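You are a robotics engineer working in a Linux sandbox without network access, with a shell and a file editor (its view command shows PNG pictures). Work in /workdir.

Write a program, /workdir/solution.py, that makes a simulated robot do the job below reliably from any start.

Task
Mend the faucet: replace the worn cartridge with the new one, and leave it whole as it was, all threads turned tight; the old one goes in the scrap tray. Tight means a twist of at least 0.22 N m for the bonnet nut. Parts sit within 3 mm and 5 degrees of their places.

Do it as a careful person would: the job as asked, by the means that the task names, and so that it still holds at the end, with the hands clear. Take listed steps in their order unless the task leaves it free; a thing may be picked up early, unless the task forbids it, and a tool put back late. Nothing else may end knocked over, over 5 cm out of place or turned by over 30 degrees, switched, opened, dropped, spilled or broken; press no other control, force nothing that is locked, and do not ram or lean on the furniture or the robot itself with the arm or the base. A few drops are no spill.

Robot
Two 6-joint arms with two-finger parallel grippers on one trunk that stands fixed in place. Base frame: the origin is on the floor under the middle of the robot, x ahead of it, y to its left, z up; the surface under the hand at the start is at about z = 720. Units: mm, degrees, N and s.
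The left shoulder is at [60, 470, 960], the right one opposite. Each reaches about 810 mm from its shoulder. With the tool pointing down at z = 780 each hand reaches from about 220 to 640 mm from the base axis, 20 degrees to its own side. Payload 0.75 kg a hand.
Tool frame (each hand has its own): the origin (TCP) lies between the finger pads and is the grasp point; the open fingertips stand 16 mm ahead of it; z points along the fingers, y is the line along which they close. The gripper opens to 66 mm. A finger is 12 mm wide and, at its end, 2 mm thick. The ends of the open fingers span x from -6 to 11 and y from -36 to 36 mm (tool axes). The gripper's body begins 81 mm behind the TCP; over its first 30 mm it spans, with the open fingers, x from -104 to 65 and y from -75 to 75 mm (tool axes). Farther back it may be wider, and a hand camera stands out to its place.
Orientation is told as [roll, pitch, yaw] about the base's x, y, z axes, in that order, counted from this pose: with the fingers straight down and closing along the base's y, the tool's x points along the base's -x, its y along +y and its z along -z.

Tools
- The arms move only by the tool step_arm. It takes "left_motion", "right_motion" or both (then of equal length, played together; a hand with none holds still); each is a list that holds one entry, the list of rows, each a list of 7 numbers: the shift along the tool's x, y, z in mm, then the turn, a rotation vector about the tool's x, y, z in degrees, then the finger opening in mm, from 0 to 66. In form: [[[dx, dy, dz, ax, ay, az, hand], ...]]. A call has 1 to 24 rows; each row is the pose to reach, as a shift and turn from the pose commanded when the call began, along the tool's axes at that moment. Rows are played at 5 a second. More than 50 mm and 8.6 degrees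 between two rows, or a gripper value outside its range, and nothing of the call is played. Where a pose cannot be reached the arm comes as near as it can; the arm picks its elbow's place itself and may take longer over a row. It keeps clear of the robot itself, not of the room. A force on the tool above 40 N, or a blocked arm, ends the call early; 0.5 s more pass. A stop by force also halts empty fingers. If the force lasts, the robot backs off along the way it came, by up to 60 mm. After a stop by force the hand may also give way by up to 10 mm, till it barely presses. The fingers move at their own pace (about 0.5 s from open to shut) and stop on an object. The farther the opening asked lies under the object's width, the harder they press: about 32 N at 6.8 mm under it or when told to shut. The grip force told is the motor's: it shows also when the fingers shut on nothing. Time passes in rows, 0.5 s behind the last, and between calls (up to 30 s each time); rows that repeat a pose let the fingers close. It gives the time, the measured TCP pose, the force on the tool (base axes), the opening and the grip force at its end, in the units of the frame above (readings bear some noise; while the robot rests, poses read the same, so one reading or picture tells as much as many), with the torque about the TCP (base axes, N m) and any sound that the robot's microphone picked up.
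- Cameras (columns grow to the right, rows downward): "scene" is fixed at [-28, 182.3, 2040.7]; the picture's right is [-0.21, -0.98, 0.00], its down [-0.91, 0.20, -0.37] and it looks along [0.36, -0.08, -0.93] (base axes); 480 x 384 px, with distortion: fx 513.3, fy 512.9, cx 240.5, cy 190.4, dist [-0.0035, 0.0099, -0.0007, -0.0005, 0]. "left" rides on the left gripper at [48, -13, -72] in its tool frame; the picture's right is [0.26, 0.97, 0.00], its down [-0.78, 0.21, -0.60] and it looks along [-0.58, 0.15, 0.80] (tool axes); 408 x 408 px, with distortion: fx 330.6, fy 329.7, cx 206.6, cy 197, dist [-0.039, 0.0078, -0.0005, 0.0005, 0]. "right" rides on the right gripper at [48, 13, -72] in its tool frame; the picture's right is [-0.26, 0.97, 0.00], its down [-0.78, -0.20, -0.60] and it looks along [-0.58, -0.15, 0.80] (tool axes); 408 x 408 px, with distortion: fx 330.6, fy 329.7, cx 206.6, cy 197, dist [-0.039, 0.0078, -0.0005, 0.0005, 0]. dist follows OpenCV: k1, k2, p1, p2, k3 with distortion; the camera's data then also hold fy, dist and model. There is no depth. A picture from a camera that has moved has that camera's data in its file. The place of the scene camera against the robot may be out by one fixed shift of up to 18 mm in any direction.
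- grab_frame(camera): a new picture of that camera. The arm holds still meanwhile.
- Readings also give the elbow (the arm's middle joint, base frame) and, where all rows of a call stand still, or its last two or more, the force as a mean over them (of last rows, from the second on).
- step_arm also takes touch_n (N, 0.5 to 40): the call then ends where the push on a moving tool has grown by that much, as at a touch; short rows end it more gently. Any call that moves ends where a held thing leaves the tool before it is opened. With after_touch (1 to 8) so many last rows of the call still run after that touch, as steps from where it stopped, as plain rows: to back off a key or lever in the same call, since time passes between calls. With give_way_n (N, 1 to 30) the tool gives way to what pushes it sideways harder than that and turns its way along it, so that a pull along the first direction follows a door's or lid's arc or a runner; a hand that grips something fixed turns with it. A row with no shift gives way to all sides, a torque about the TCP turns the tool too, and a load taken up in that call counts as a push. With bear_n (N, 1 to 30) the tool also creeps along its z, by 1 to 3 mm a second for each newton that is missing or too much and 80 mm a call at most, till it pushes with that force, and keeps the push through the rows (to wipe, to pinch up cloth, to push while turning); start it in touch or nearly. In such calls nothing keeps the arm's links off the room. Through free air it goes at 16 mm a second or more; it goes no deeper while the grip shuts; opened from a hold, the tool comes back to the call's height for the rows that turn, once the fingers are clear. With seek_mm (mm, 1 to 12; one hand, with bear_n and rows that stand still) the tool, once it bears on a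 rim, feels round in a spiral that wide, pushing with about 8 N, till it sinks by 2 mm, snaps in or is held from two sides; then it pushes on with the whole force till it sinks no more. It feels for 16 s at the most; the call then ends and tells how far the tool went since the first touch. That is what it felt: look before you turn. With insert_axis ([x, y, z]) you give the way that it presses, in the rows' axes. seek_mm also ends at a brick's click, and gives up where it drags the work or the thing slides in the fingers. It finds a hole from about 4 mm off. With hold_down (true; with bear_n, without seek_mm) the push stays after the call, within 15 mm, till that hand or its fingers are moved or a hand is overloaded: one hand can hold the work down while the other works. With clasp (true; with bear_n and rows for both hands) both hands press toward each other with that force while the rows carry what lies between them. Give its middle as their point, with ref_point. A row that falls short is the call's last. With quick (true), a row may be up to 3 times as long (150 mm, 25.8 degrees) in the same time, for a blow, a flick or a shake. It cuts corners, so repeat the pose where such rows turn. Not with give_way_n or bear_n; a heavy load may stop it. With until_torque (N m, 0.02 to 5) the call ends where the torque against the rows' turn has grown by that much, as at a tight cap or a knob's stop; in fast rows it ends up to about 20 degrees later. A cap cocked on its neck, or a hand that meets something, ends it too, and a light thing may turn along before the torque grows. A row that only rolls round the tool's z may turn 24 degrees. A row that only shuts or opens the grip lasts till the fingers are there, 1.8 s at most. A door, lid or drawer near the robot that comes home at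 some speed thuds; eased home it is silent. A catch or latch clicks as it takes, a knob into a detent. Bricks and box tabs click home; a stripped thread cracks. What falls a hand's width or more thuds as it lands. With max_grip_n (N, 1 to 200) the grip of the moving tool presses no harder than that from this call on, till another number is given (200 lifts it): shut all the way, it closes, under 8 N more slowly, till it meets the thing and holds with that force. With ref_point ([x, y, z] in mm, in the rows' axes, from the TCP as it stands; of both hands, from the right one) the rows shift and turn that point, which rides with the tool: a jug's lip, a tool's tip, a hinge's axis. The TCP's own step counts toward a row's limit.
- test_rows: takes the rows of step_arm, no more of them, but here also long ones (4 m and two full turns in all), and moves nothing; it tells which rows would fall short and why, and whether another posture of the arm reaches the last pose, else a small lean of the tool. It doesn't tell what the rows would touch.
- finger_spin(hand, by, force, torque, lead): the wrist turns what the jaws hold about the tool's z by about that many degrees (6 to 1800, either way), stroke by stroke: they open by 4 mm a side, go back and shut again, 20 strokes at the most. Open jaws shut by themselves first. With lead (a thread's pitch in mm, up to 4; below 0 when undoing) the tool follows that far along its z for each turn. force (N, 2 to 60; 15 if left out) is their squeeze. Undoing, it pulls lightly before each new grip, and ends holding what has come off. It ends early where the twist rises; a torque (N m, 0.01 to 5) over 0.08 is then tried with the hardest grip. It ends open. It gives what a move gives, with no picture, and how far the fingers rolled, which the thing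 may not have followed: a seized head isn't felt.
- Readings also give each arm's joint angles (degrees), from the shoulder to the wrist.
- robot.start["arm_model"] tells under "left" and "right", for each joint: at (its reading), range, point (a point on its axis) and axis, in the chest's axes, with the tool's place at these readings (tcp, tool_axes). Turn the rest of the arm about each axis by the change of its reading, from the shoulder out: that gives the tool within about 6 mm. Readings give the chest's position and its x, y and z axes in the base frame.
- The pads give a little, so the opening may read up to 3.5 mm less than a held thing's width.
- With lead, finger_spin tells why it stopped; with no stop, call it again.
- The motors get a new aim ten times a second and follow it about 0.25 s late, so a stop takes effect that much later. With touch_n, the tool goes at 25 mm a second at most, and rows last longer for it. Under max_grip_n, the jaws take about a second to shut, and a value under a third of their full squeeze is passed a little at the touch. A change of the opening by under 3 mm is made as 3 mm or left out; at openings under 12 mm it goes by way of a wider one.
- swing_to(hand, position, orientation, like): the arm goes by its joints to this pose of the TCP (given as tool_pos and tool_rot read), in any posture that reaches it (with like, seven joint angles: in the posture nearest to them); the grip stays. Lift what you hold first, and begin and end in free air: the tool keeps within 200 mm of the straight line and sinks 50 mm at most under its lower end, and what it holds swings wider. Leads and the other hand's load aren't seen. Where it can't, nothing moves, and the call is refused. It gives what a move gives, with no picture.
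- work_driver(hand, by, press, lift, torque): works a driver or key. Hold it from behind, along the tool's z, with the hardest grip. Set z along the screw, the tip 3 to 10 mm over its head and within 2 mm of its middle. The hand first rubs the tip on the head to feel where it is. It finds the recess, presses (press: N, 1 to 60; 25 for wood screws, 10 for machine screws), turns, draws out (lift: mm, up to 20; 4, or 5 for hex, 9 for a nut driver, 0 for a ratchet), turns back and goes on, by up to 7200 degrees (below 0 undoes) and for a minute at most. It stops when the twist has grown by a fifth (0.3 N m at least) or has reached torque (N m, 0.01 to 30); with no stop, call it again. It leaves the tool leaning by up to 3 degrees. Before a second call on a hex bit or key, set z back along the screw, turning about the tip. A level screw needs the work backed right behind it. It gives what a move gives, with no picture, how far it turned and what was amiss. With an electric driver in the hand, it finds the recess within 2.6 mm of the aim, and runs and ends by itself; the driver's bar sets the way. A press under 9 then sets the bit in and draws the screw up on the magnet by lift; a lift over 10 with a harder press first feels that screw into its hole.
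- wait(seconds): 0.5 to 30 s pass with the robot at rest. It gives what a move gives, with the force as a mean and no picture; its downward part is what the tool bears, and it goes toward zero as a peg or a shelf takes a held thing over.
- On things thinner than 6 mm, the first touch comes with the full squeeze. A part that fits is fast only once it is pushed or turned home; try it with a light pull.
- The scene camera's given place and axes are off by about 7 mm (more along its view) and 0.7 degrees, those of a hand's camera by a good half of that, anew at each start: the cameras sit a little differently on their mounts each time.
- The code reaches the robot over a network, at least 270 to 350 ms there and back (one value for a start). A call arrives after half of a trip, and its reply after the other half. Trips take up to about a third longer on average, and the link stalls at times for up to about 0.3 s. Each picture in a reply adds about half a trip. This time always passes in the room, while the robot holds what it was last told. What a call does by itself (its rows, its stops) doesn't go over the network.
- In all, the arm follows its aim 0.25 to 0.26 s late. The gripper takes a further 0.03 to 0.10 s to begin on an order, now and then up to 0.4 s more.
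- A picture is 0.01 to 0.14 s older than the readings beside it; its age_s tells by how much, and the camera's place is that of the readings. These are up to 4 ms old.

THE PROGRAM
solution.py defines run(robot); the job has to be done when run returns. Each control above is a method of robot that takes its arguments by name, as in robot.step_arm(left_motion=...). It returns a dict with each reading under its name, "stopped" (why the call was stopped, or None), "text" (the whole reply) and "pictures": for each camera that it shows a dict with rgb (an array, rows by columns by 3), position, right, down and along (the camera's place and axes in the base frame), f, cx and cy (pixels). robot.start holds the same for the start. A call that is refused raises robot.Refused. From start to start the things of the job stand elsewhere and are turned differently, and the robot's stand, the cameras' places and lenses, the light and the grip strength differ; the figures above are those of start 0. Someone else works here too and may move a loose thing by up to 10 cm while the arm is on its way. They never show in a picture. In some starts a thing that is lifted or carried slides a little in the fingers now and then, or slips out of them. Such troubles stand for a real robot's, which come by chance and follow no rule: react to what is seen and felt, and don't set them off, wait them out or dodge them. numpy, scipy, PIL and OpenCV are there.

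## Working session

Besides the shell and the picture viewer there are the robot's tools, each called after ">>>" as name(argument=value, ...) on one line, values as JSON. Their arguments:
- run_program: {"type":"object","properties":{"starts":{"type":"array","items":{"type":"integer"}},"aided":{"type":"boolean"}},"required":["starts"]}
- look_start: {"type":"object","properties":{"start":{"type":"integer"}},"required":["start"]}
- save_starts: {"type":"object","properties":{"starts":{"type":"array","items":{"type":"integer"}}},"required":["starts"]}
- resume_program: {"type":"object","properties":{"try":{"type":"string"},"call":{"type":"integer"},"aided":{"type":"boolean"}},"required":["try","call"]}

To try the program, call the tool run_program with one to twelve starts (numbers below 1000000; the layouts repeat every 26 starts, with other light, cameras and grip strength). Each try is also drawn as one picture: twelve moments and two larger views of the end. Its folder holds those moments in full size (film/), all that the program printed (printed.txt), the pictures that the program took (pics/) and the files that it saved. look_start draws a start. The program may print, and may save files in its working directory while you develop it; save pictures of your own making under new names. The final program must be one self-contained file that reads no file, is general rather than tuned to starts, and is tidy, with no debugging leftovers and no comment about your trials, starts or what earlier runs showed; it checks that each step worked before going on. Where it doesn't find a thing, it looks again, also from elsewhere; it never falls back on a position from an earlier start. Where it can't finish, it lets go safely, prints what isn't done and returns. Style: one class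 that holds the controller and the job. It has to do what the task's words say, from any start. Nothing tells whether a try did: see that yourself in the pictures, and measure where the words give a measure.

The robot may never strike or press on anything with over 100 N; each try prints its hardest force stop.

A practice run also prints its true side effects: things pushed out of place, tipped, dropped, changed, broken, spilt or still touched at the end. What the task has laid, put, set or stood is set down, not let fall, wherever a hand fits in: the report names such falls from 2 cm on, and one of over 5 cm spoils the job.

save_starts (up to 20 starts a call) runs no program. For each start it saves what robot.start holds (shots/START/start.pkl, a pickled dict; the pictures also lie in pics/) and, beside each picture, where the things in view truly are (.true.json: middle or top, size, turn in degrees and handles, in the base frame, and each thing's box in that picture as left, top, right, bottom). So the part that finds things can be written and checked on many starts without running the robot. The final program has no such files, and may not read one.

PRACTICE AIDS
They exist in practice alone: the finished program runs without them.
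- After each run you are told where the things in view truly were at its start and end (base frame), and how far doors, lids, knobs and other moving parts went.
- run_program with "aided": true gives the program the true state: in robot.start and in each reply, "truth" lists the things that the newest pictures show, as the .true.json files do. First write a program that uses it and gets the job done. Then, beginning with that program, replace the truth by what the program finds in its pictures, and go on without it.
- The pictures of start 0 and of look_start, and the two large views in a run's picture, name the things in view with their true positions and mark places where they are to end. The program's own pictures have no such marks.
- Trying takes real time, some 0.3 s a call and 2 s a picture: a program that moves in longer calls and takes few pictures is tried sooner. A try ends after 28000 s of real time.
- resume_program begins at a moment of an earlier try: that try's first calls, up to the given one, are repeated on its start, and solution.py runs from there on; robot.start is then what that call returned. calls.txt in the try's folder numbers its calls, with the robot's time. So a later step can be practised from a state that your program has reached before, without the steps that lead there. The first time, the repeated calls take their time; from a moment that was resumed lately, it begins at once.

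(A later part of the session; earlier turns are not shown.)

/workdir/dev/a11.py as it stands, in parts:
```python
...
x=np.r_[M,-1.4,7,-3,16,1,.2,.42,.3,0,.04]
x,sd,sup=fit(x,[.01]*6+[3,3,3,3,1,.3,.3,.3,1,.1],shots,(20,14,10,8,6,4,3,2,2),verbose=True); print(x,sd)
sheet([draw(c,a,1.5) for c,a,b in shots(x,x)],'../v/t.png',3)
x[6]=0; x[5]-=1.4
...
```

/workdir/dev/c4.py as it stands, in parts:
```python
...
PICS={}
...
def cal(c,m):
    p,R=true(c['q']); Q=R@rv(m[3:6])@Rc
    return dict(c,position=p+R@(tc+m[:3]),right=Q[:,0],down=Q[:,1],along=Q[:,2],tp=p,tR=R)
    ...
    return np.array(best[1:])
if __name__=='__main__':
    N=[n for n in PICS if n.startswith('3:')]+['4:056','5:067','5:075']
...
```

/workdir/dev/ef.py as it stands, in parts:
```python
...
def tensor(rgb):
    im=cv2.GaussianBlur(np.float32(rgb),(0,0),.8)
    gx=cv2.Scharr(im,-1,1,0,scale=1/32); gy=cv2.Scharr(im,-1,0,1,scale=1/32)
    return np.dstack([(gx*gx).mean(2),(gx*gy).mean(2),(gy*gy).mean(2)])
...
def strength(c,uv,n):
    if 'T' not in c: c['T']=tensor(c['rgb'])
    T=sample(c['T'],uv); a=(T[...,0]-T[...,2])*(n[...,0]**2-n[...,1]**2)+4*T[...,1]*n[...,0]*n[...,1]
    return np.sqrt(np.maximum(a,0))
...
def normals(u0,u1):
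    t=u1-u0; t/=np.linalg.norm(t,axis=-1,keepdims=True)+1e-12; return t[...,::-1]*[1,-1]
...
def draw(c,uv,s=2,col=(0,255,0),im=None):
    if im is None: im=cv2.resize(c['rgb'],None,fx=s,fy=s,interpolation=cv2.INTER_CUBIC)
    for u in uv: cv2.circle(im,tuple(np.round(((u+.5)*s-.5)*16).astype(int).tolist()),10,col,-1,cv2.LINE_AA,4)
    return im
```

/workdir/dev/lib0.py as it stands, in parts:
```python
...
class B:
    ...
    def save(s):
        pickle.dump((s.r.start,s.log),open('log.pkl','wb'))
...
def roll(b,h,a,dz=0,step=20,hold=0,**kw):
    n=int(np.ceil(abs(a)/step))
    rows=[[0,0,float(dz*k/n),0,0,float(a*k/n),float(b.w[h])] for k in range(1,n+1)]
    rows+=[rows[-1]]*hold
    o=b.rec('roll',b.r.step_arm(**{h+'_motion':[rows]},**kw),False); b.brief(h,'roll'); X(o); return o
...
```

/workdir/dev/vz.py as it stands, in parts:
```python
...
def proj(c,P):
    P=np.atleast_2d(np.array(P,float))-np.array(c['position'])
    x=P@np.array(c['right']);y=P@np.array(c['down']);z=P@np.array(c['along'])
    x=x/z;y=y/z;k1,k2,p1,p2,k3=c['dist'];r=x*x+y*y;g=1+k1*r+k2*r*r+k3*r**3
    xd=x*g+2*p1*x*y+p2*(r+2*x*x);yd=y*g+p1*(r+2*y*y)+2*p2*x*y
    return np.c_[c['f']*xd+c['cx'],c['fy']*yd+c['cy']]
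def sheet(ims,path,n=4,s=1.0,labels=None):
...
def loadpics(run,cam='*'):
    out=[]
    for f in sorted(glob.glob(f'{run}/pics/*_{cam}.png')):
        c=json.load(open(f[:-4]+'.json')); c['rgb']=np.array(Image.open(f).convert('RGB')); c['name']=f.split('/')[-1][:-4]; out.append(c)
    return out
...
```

```bash
cd /workdir/dev; cat >> a11.py <<'E'
x[:6]=np.array([6.72,-0.02,-5.85,0,-0.38,-0.23])-[0,0,-2.3,-.04,-.3,-.05]
y,sd,sup=fit(x,[.01]*6+[0,3,3,3,1,.3,.3,.3,1,.1],shots,(20,14,10,8,6,4,3,2,2),verbose=False); print(y.round(3).tolist(),sd,sup)
E
python a11.py | tail -1
cat > a13.py <<'E'
from c4 import *; from ef import *
M=np.array([6.70,-0.98,-3.6,0.12,-0.2,-1.58])
def heat(names,axis,rs,zs):
    H=0;N=0
    t=np.linspace(0,2*np.pi,120,endpoint=False)
    for n in names:
        c=cal(PICS[n],M); c['T']=tensor(c['rgb']); h=[]
        for z in zs:
            P=np.stack([axis[0]+rs[:,None]*np.cos(t),axis[1]+rs[:,None]*np.sin(t),z+0*rs[:,None]*t],-1)
            u=proj(c,P.reshape(-1,3)).reshape(len(rs),-1,2); nn=normals(np.roll(u,1,1),np.roll(u,-1,1))
            g=strength(c,u,nn); h.append((g*g/(g*g+16)).mean(1))
        H=H+np.array(h)
    return H/len(names)
if __name__=='__main__':
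    rs=np.arange(3,38,.2); zs=np.arange(915,740,-.4); ims=[]
    for names in (['3:014','3:017','4:056','5:067','5:075','3:029','3:032','3:024'],['6:121','6:126','6:130','6:135'],['6:175','6:179','7:190'],['9:291','9:295','9:300'],['9:345','9:347','9:349','9:353']):
        H=heat(names,[420,50],rs,zs); im=cv2.applyColorMap(np.uint8(np.clip((H-.1)/.5,0,1)*255),cv2.COLORMAP_TURBO)[...,::-1]; im=cv2.resize(im,None,fx=2,fy=3).copy()
        for z in range(740,915,10): cv2.putText(im,str(z),(0,int((915-z)/.4*3)+4),0,.4,(255,255,255)); cv2.line(im,(30,int((915-z)/.4*3)),(40,int((915-z)/.4*3)),(255,255,255))
        for r in range(5,38,5): cv2.putText(im,str(r),(int((r-3)/.2*2)-5,12),0,.4,(255,255,255))
        ims.append(im)
        from scipy.ndimage import maximum_filter
        pk=np.argwhere((H==maximum_filter(H,(7,7)))&(H>.3)); print(names[0],[(round(rs[j],1).item(),round(zs[i],1).item(),round(H[i,j].item(),2)) for i,j in pk])
    sheet(ims,'../v/t.png',5)
E
python a13.py
```

```text
[6.72, -0.014, -3.55, 0.033, -0.08, -0.188, 0.0, 8.181, -1.684, 17.248, 1.814, 0.2, 0.435, 0.36, 0.139, 0.099] [ 0.01  0.01  0.01  0.01  0.01  0.01  0.00  0.25  0.20  0.24  0.49  0.02  0.03  0.01  0.06  0.00] 0.9935652282228047
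3:014 [(17.0, 900.6, 0.72), (20.4, 896.2, 0.31), (22.0, 893.0, 0.47), (23.8, 887.0, 0.4), (24.6, 883.4, 0.38), (21.6, 882.2, 0.31), (26.2, 876.6, 0.36), (22.4, 873.4, 0.33), (29.8, 869.8, 0.37), (24.8, 868.6, 0.38), (24.0, 864.2, 0.35), (28.8, 863.0, 0.44), (28.0, 855.4, 0.33), (32.0, 832.6, 0.32), (30.8, 823.0, 0.33), (29.4, 814.6, 0.32)]
6:121 [(4.0, 891.4, 0.49), (5.6, 889.4, 0.61), (6.6, 884.2, 0.4), (7.0, 881.4, 0.38), (7.0, 878.2, 0.35), (10.2, 877.4, 0.36), (7.0, 872.6, 0.42), (13.4, 871.0, 0.78), (8.6, 869.4, 0.39), (24.6, 869.0, 0.57), (4.0, 868.2, 0.3), (7.2, 867.0, 0.34), (12.0, 867.0, 0.51), (11.0, 865.0, 0.54), (28.6, 863.8, 0.53), (4.6, 863.4, 0.32), (5.0, 860.6, 0.33), (4.6, 853.8, 0.32), (3.0, 851.4, 0.33), (29.8, 818.2, 0.39), (32.4, 789.4, 0.31), (30.4, 777.4, 0.4), (29.6, 770.2, 0.42), (36.2, 760.2, 0.31), (26.8, 752.6, 0.35)]
6:175 [(4.2, 895.0, 0.32), (4.0, 891.4, 0.51), (5.6, 889.0, 0.63), (6.8, 884.2, 0.47), (6.8, 881.4, 0.42), (6.8, 875.0, 0.32), (9.6, 872.2, 0.31), (14.4, 869.4, 0.4), (7.4, 869.0, 0.37), (8.4, 869.0, 0.36), (7.0, 867.4, 0.38), (4.8, 863.4, 0.34), (11.8, 862.6, 0.77), (18.8, 862.6, 0.5), (21.0, 859.8, 0.48), (25.8, 851.0, 0.75), (27.6, 845.8, 0.67), (5.8, 841.0, 0.34), (28.8, 839.8, 0.69), (31.2, 839.8, 0.33), (31.2, 837.0, 0.33), (24.8, 832.2, 0.39), (26.4, 829.8, 0.42), (30.0, 829.0, 0.38), (36.8, 827.0, 0.3), (26.6, 826.2, 0.41), (30.8, 824.6, 0.39), (22.6, 821.8, 0.36), (25.0, 819.4, 0.37), (21.8, 818.6, 0.35), (24.8, 817.8, 0.37), (23.0, 817.0, 0.35), (29.4, 815.8, 0.43), (24.0, 815.0, 0.36), (28.8, 813.4, 0.44), (31.2, 805.8, 0.32), (17.6, 805.0, 0.33), (32.2, 804.2, 0.32), (19.8, 799.8, 0.34), (33.4, 799.8, 0.32), (32.8, 793.4, 0.32), (30.0, 781.8, 0.35), (14.8, 776.6, 0.3), (29.6, 770.6, 0.42), (5.0, 770.2, 0.3), (3.0, 765.4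, 0.31), (36.2, 759.4, 0.32), (27.8, 758.2, 0.33), (9.4, 752.2, 0.31), (26.0, 747.8, 0.31), (26.6, 745.4, 0.31), (6.0, 743.8, 0.36), (25.8, 741.0, 0.3), (14.0, 740.2, 0.31)]
9:291 [(4.0, 891.0, 0.47), (5.4, 889.4, 0.59), (6.6, 884.6, 0.45), (6.8, 881.4, 0.39), (6.4, 878.2, 0.4), (6.6, 873.8, 0.38), (10.0, 873.4, 0.33), (8.2, 870.6, 0.4), (7.2, 868.6, 0.42), (6.4, 866.2, 0.42), (4.8, 863.4, 0.39), (12.2, 863.0, 0.73), (16.2, 857.8, 0.48), (15.4, 855.4, 0.47), (19.6, 853.8, 0.63), (9.8, 852.6, 0.39), (5.8, 851.4, 0.3), (12.2, 848.2, 0.46), (17.8, 847.8, 0.79), (6.2, 847.4, 0.35), (23.2, 847.4, 0.78), (24.4, 844.2, 0.68), (4.8, 843.0, 0.35), (9.4, 842.2, 0.39), (6.0, 839.8, 0.38), (20.4, 839.0, 0.44), (3.0, 838.6, 0.37), (21.4, 838.2, 0.45), (23.4, 838.2, 0.58), (28.6, 837.8, 0.81), (7.0, 837.4, 0.36), (16.4, 836.2, 0.41), (4.8, 834.2, 0.37), (17.4, 834.2, 0.39), (3.8, 831.8, 0.33), (13.6, 831.8, 0.32), (15.6, 829.0, 0.33), (13.0, 827.4, 0.35), (31.0, 825.4, 0.5), (14.4, 825.0, 0.34), (35.2, 823.8, 0.35), (30.4, 822.6, 0.5), (34.8, 821.8, 0.34), (12.2, 821.4, 0.36), (16.8, 821.4, 0.36), (36.4, 821.4, 0.35), (17.6, 819.8, 0.35), (36.4, 819.4, 0.35), (25.4, 819.0, 0.42), (33.0, 818.6, 0.34), (18.6, 818.2, 0.35), (16.4, 817.4, 0.34), (29.2, 816.2, 0.54), (10.8, 815.8, 0.34), (17.4, 815.8, 0.34), (18.0, 814.2, 0.34), (21.2, 814.2, 0.32), (24.4, 813.8, 0.38), (32.0, 812.2, 0.38), (10.0, 811.8, 0.35), (19.4, 811.0, 0.32), (13.8, 810.6, 0.31), (23.6, 810.2, 0.36), (34.8, 809.8, 0.35), (32.6, 807.4, 0.36), (15.6, 807.0, 0.31), (23.2, 805.8, 0.32), (34.0, 805.8, 0.37), (12.2, 805.4, 0.37), (15.4, 805.0, 0.3), (32.2, 804.6, 0.35), (27.4, 803.8, 0.46), (14.0, 802.6, 0.34), (33.4, 801.8, 0.36), (10.6, 801.4, 0.33), (5.8, 801.0, 0.35), (33.2, 800.2, 0.36), (29.6, 799.8, 0.35), (26.8, 799.4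, 0.4), (16.0, 797.4, 0.32), (31.4, 797.0, 0.35), (29.2, 795.4, 0.34), (32.6, 793.8, 0.37), (8.0, 793.4, 0.38), (11.8, 792.6, 0.33), (35.4, 792.2, 0.3), (30.6, 791.8, 0.35), (35.2, 789.8, 0.3), (30.2, 788.6, 0.35), (6.4, 788.2, 0.33), (10.8, 787.0, 0.38), (35.2, 784.6, 0.31), (24.4, 784.2, 0.35), (30.4, 783.4, 0.35), (12.8, 782.2, 0.4), (4.0, 780.6, 0.47), (23.4, 779.0, 0.34), (29.8, 771.8, 0.44), (7.6, 771.4, 0.4), (29.8, 770.2, 0.44), (29.4, 767.0, 0.44), (20.8, 762.2, 0.35), (12.0, 760.2, 0.33), (4.6, 759.8, 0.4), (3.2, 754.6, 0.4), (14.2, 754.2, 0.32), (15.4, 750.2, 0.32), (26.6, 749.0, 0.39), (18.0, 742.6, 0.35)]
9:345 [(4.8, 871.0, 0.3), (7.2, 871.0, 0.3), (9.8, 865.4, 0.4), (11.8, 864.6, 0.42), (8.2, 862.6, 0.34), (13.0, 861.4, 0.44), (20.4, 852.2, 0.59), (23.2, 847.4, 0.86), (18.4, 845.4, 0.88), (24.6, 844.6, 0.7), (15.0, 843.8, 0.31), (21.8, 840.6, 0.61), (17.4, 839.8, 0.52), (28.6, 839.0, 0.85), (23.2, 838.2, 0.72), (20.2, 835.0, 0.45), (22.0, 832.2, 0.57), (8.6, 831.4, 0.42), (30.0, 829.0, 0.54), (12.2, 824.6, 0.48), (30.2, 822.2, 0.51), (13.6, 821.4, 0.47), (35.4, 821.0, 0.39), (18.4, 820.2, 0.37), (36.6, 819.4, 0.39), (29.2, 817.0, 0.53), (17.4, 815.0, 0.54), (35.0, 814.6, 0.36), (4.6, 813.4, 0.35), (14.4, 813.4, 0.46), (32.0, 812.6, 0.39), (15.2, 810.6, 0.46), (21.8, 810.2, 0.34), (34.0, 808.2, 0.39), (20.8, 806.2, 0.43), (22.0, 802.6, 0.43), (33.4, 802.2, 0.37), (3.2, 795.8, 0.33), (29.2, 795.0, 0.33), (25.6, 794.6, 0.41), (25.2, 792.6, 0.41), (11.6, 791.0, 0.31), (34.6, 789.4, 0.3), (32.2, 788.6, 0.35), (6.0, 786.2, 0.34), (34.4, 782.6, 0.32), (30.0, 781.4, 0.41), (23.4, 780.6, 0.33), (34.8, 778.2, 0.33), (3.6, 777.8, 0.44), (29.8, 775.4, 0.44), (37.0, 775.0, 0.3), (35.2, 773.4, 0.34), (6.0, 770.2, 0.33), (29.6, 768.6, 0.41), (36.4, 761.0, 0.39), (3.0, 758.6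, 0.3), (4.4, 754.6, 0.32), (36.4, 754.6, 0.36), (27.2, 751.8, 0.34), (7.2, 744.6, 0.31), (26.0, 744.2, 0.31)]
```

View /workdir/v/t.png

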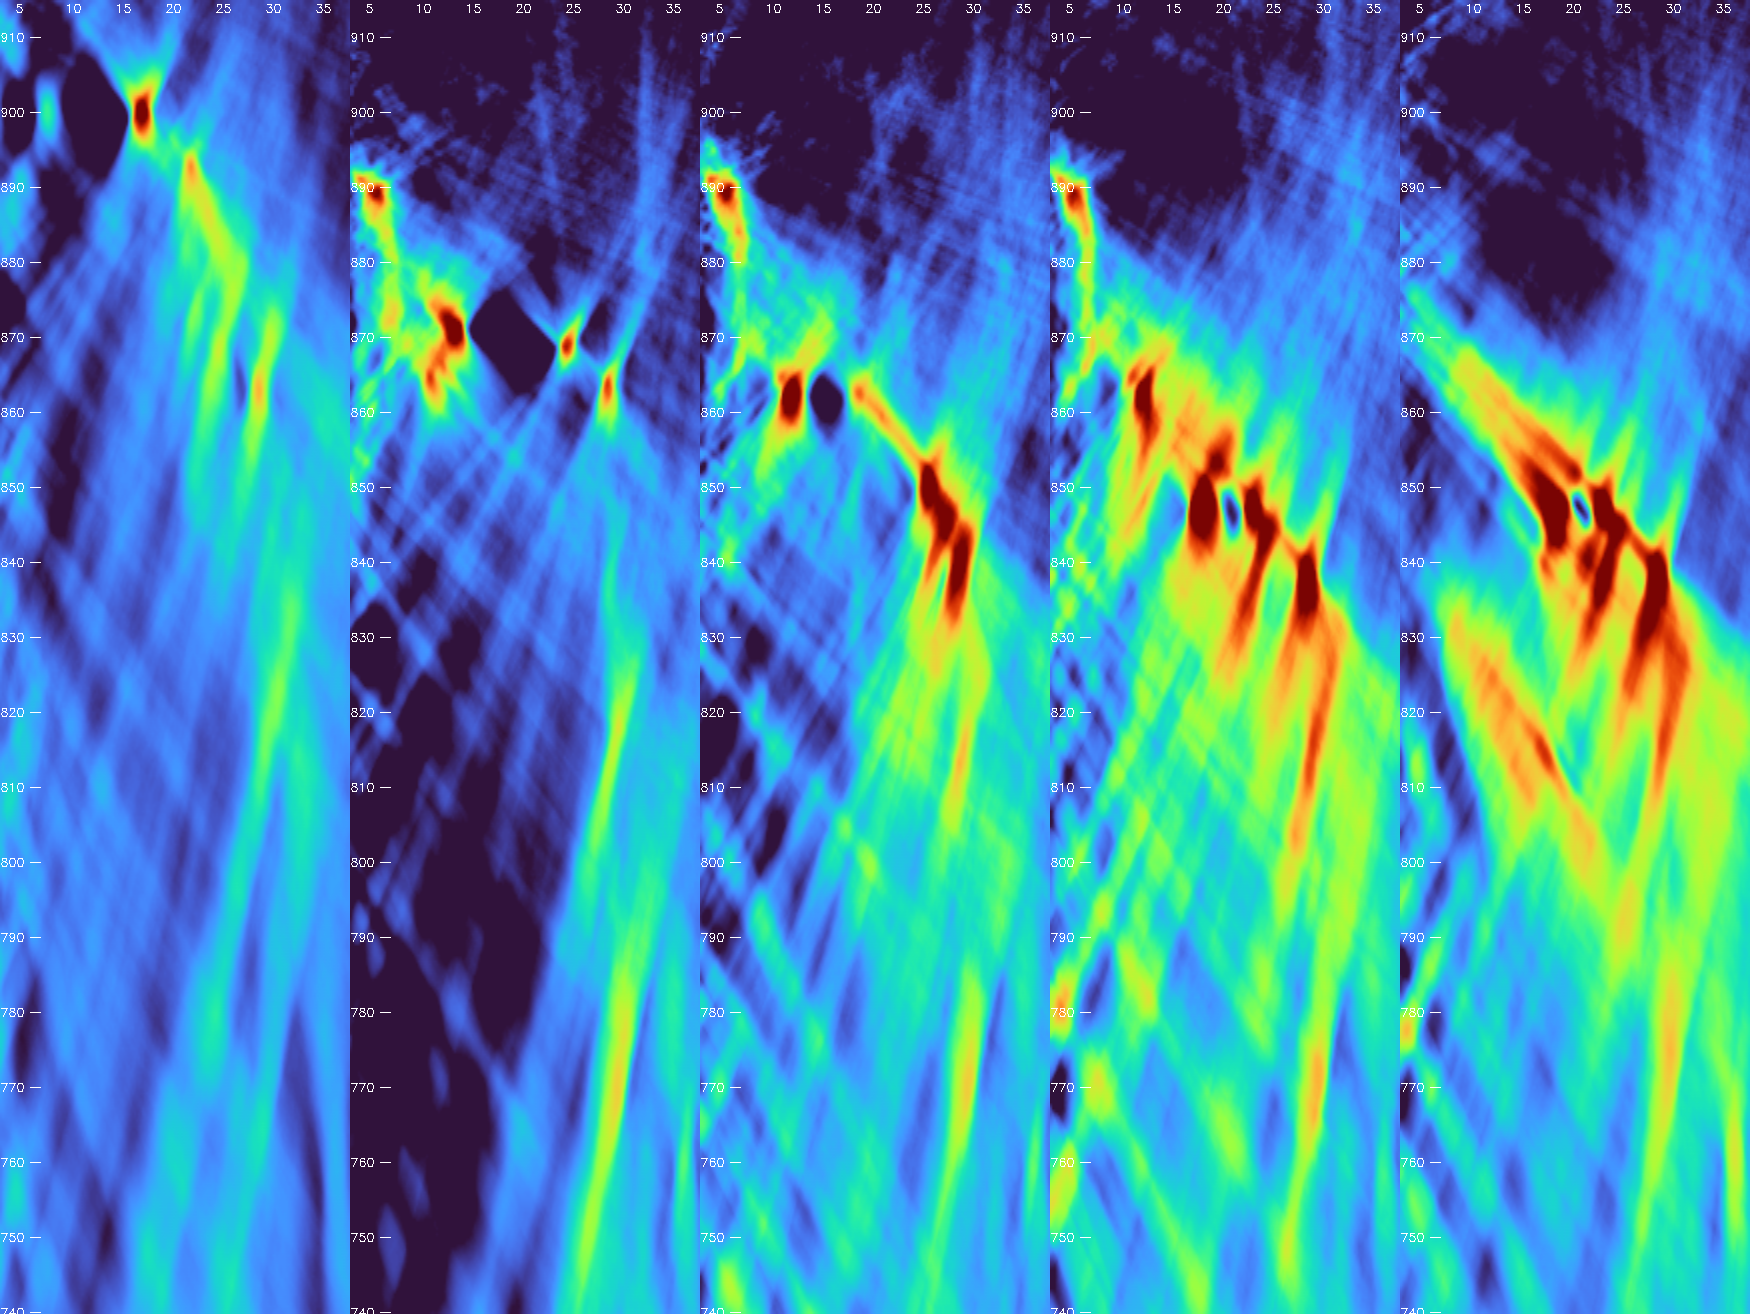

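```bash
cd /workdir/dev; cat > a14.py <<'E'
from c4 import *
def crop(n,x,y,w=200): return cv2.resize(PICS[n]['rgb'][y:y+w,x:x+w],(600,600),interpolation=cv2.INTER_CUBIC)
R=loadpics(glob.glob('../runs/004_*')[0],'right')
ims=[crop('9:349',120,20),crop('9:353',100,20),crop('9:284',90,60),crop('9:339',80,50),crop('10:368',100,40),crop('6:114',80,80)]
ims+=[cv2.resize(c['rgb'],(600,600),interpolation=cv2.INTER_CUBIC) for c in R[2:8]]
sheet(ims,'../v/t.png',3)
E
python a14.py
```

```text
(no output)
```

View /workdir/v/t.png

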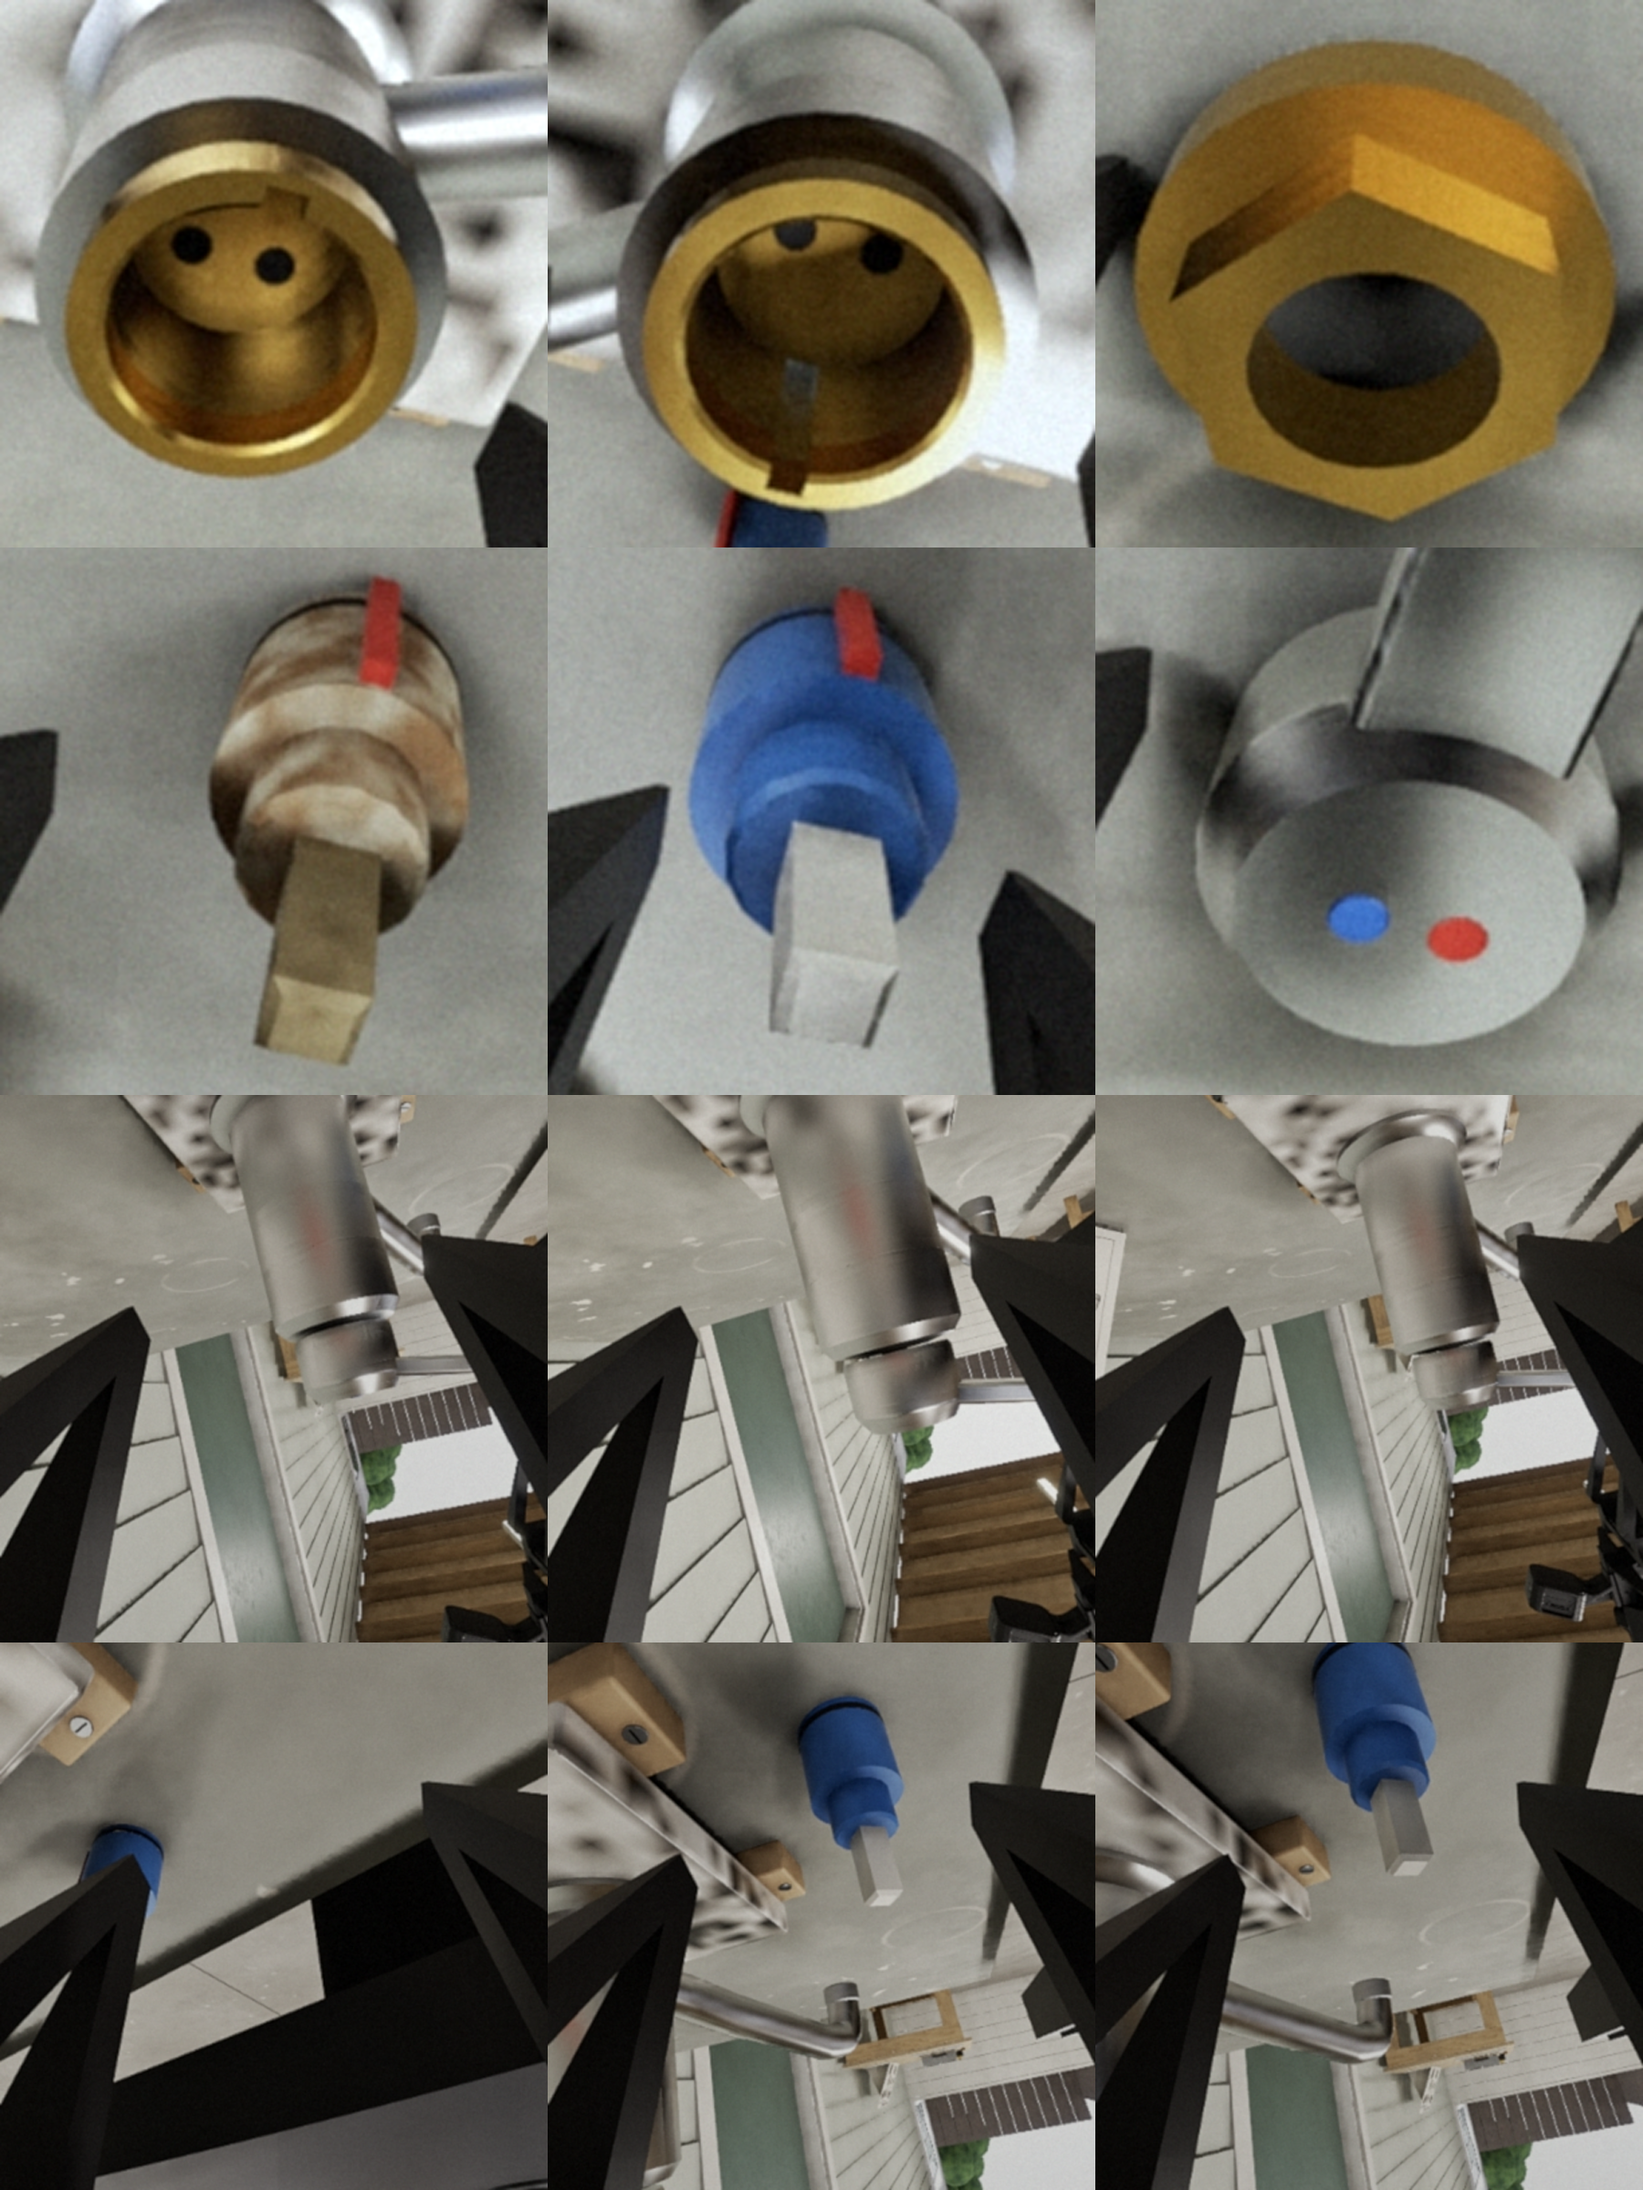

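```bash
cd /workdir/dev; cat > sm.py <<'E'
import numpy as np
def box(x0,x1,y0,y1): return [(x0,y0),(x1,y0),(x1,y1),(x0,y1)]
def outline(s,eye,dens=1.,counts=None):
    P=[];T=[]; cnt=[]
    def N(l,k):
        n=next(counts) if counts else max(k,int(l*dens/2)); cnt.append(n); return n
    def line(a,b):
        a=np.array(a,float);b=np.array(b,float); n=N(np.linalg.norm(b-a)**.8*1.3,2)
        P.append(a+((np.arange(n)+1)/(n+1))[:,None]*(b-a)); T.append(np.tile((b-a)/np.linalg.norm(b-a),(n,1)))
    for r,z,*c in s.get('rings',[]):
        t=np.linspace(0,2*np.pi,N(2*np.pi*r,16),endpoint=False); c=c or (0,0)
        P.append(np.c_[c[0]+r*np.cos(t),c[1]+r*np.sin(t),z+0*t]); T.append(np.c_[-np.sin(t),np.cos(t),0*t])
    w=s.get('wall',[])
    for (r0,z0),(r1,z1) in zip(w,w[1:]):
        if z1-z0>8.9 and abs(r1-r0)<2:
            a=np.arctan2(eye[1],eye[0]); b=np.arccos(min(1,r0/np.hypot(*eye[:2])))
            for t in(a-b,a+b): line([r0*np.cos(t),r0*np.sin(t),z0],[r1*np.cos(t),r1*np.sin(t),z1])
    for poly,z0,z1,slope,kinds in s.get('blocks',[]):
        for (xa,ya),(xb,yb) in zip(poly,poly[1:]+poly[:1]):
            if 't' in kinds: line([xa,ya,z1+slope*xa],[xb,yb,z1+slope*xb])
            if 'b' in kinds: line([xa,ya,z0+slope*xa],[xb,yb,z0+slope*xb])
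            if 'v' in kinds: line([xa,ya,z0+slope*xa],[xa,ya,z1+slope*xa])
    return np.vstack(P),np.vstack(T),cnt
def inside(s,P,m=.3):
    x,y,z=P[...,0],P[...,1],P[...,2]; r=np.hypot(x,y); w=np.array(s['wall'])
    o=(z>w[0,1]+m)&(z<w[-1,1]-m)&(r<np.minimum(np.interp(z+m,w[:,1],w[:,0]),np.interp(z-m,w[:,1],w[:,0]))-m)
    for poly,z0,z1,slope,kinds in s.get('blocks',[]):
        k=(z-slope*x>z0+m)&(z-slope*x<z1-m)
        for (xa,ya),(xb,yb) in zip(poly,poly[1:]+poly[:1]): k&=((xb-xa)*(y-ya)-(yb-ya)*(x-xa))>m*np.hypot(xb-xa,yb-ya)
        o|=k
    if 'hole' in s: o&=(r>s['hole'][0]+m)|(z<s['hole'][1]-m)
    return o
STEPS=np.r_[1:12:1.5,13:40:3,40:190:5]
def hidden(s,P,eye):
    d=eye-P; d/=np.linalg.norm(d,axis=1,keepdims=True)
    return inside(s,P[:,None]+STEPS[None,:,None]*d[:,None]).any(1)
E
cat > g1.py <<'E'
from c4 import *; from ef import *; from sm import *
G=dict(sx=60,sy=85,sz=32,sz0=12,fr=36,fz=38,fr2=30,fz2=43,br=28.5,bz=120,pr=23.2,pz=129,pi=18.4,piz=127.5,portr=3,porty=7,portx=0,portz=95,bx=75,by0=46,by1=70,
 hr=22,hz=21.5,tr=17,tz=29.5,dr=2.8,dy=5,dz=30,hw=9,hl=83,h0=19,hs=.18,
 mr=28.4,mz=25.5,mr2=24.5,mz2=31,mh=13.4,mhz=32,
 nr=25.4,nz=12,nx=21.5,nz2=22,nh=12,nhz=14,
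 cr=17.5,cz=35,ck=11.7,ckz=49.5,cs=5,csz=75,rw=2,rx=20.5,rz=32,rz0=1,oz=5,
 zl=153,zd=120,zn=121,zc=94.5,al=0,an=0,ac=0)
def shapes(g):
    g=type('G',(),g)
    hexa=[(g.nx*np.cos(a),g.nx*np.sin(a)) for a in np.radians(np.arange(0,360,60))]
    spout=[tuple(Rz(-68)[:2,:2]@p) for p in box(20,160,-11,11)]
    return dict(
    base=dict(wall=[(g.fr,g.sz),(g.fr,g.fz),(g.fr2,g.fz2),(g.br,g.fz2+.5),(g.br,g.bz),(g.pr,g.bz+.01),(g.pr,g.pz)],hole=(g.pi,g.portz),
        rings=[(g.fr,g.sz),(g.br,g.bz),(g.pr,g.pz),(g.pi,g.piz),(g.portr,g.portz,g.portx,g.porty),(g.portr,g.portz,g.portx,-g.porty)],
        blocks=[(box(-g.sx,g.sx,-g.sy,g.sy),g.sz0,g.sz,0,'tb'),(box(-g.bx,g.bx,g.by0,g.by1),0,g.sz0,0,'t'),(box(-g.bx,g.bx,-g.by1,-g.by0),0,g.sz0,0,'t'),(spout,75,112,0,'')]),
    lever=dict(wall=[(g.hr,0),(g.hr,g.hz),(g.tr,g.tz)],rings=[(g.hr,0),(g.hr,g.hz),(g.tr,g.tz),(g.dr,g.dz,0,g.dy),(g.dr,g.dz,0,-g.dy)],blocks=[(box(15,g.hl,-g.hw,g.hw),g.h0-6,g.h0,g.hs,'t')]),
    dome=dict(wall=[(g.mr,0),(g.mr,g.mz),(g.mr2,g.mz2),(g.mh,g.mhz)],hole=(g.mh,-1),rings=[(g.mr,0),(g.mr,g.mz),(g.mr2,g.mz2),(g.mh,g.mhz)]),
    nut=dict(wall=[(g.nr,0),(g.nr,g.nz)],hole=(g.nh,-1),rings=[(g.nr,0),(g.nr,g.nz),(g.nh,g.nz2),(g.nh,g.nhz)],blocks=[(hexa,g.nz-1,g.nz2,0,'t')]),
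    cart=dict(wall=[(g.cr,0),(g.cr,g.cz),(g.ck,g.cz+.01),(g.ck,g.ckz)],rings=[(g.cr,0),(g.cr,g.cz),(g.ck,g.ckz)],blocks=[(box(-g.cs,g.cs,-g.cs,g.cs),g.ckz,g.csz,0,'tvb'),(box(16,g.rx,-g.rw,g.rw),g.rz0,g.rz,0,'tv')]))
def fingers(c):
    if 'fm' not in c:
        d=(cv2.GaussianBlur(c['rgb'],(0,0),1.5).max(2)<62).astype(np.uint8); d=cv2.morphologyEx(d,cv2.MORPH_OPEN,np.ones((5,5))); d[:105]=0
        n,l=cv2.connectedComponents(d); k=set(l[-1])|set(l[150:,0])|set(l[150:,-1]); k.discard(0)
        c['fm']=cv2.dilate(np.isin(l,list(k)).astype(np.uint8),np.ones((9,9))); c['fm'][[0,1,2,-1,-2,-3]]=1; c['fm'][:,[0,1,2,-1,-2,-3]]=1
    return c['fm']
STACK={}
for n in [n for n in PICS if n.startswith('3:')]+['4:056','5:067','5:075']: STACK[n]=['base','dome','lever']
for n in ['6:121','6:126','6:130','6:135']: STACK[n]=['base','dome','nut','cart']
for n in ['6:175','6:179','7:190']: STACK[n]=['base','nut','cart']
for n in ['9:291','9:295','9:300']: STACK[n]=['base','cart']
for n in ['9:345','9:347','9:349','9:353']: STACK[n]=['base']
for n in ['4:005','4:007']: STACK[n]=['base','dome','lever']
for n in STACK: PICS[n]['T']=tensor(PICS[n]['rgb']); fingers(PICS[n])
keys=list(G); nk=len(keys); cache={}
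def shots(x,ref):
    g=dict(zip(keys,x)); S=shapes(g); out=[]; first=x is ref or np.array_equal(x,ref)
    pose={'base':(Rz(180),0),'lever':(Rz(180+g['al']),g['zl']),'dome':(Rz(180),g['zd']),'nut':(Rz(180+g['an']),g['zn']),'cart':(Rz(180+g['ac']),g['zc'])}
    for n,L in STACK.items():
        c=cal(dict(PICS[n],q=PICS[n]['q']+x[nk+6:nk+12]),x[nk:nk+6]); U=[];V=[]
        for k in L:
            R,z=pose[k]; t=np.array([420,50,720+z])+x[nk+12:nk+15]; eye=(c['position']-t)@R
            P,T,cnt=outline(S[k],eye,counts=None if first else iter(cache[n,k][0])); W=P@R.T+t
            if first:
                u=proj(c,W); ok=(u>3).all(1)&(u<404).all(1); ui=np.clip(u,0,407).astype(int); ok&=c['fm'][ui[:,1],ui[:,0]]==0
                for k2 in L:
                    R2,z2=pose[k2]; t2=np.array([420,50,720+z2])+x[nk+12:nk+15]; ok&=~hidden(S[k2],(W-t2)@R2,(c['position']-t2)@R2)
                cache[n,k]=cnt,ok
            ok=cache[n,k][1]; U.append(W[ok]); V.append(W[ok]+.2*T[ok]@R.T)
        out.append((c,proj(c,np.vstack(U)),proj(c,np.vstack(V))))
    return out
x=np.r_[list(G.values()),6.7,-.98,-4.6,.12,-.35,-1.58,np.zeros(9)]
if __name__=='__main__':
    if len(sys.argv)>1:
        sig=np.r_[[.05 if k=='hs' else 1e-2 if k in('zl','zd','zn','zc') else 10 if k=='an' else 3 for k in keys],1,1,.3,.3,.3,1,.2,.2,.2,.2,.2,.2,1,1,1]
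        x,sd,sup=fit(x,sig,shots,(8,6,5,4,3,2,2),verbose=True)
        print({k:(round(a,2).item(),round(b,2).item()) for k,a,b in zip(keys,x,sd)},x[nk:]); np.save('g1.npy',x)
    S=dict(zip(STACK,shots(x,x)))
    sheet([draw(*S[n][:2],1.5) for n in['3:040','3:036','3:029','5:075','4:005','6:135','7:190','9:300','9:349']],'../v/t.png',3)
E
python g1.py
```

```text
(no output)
```

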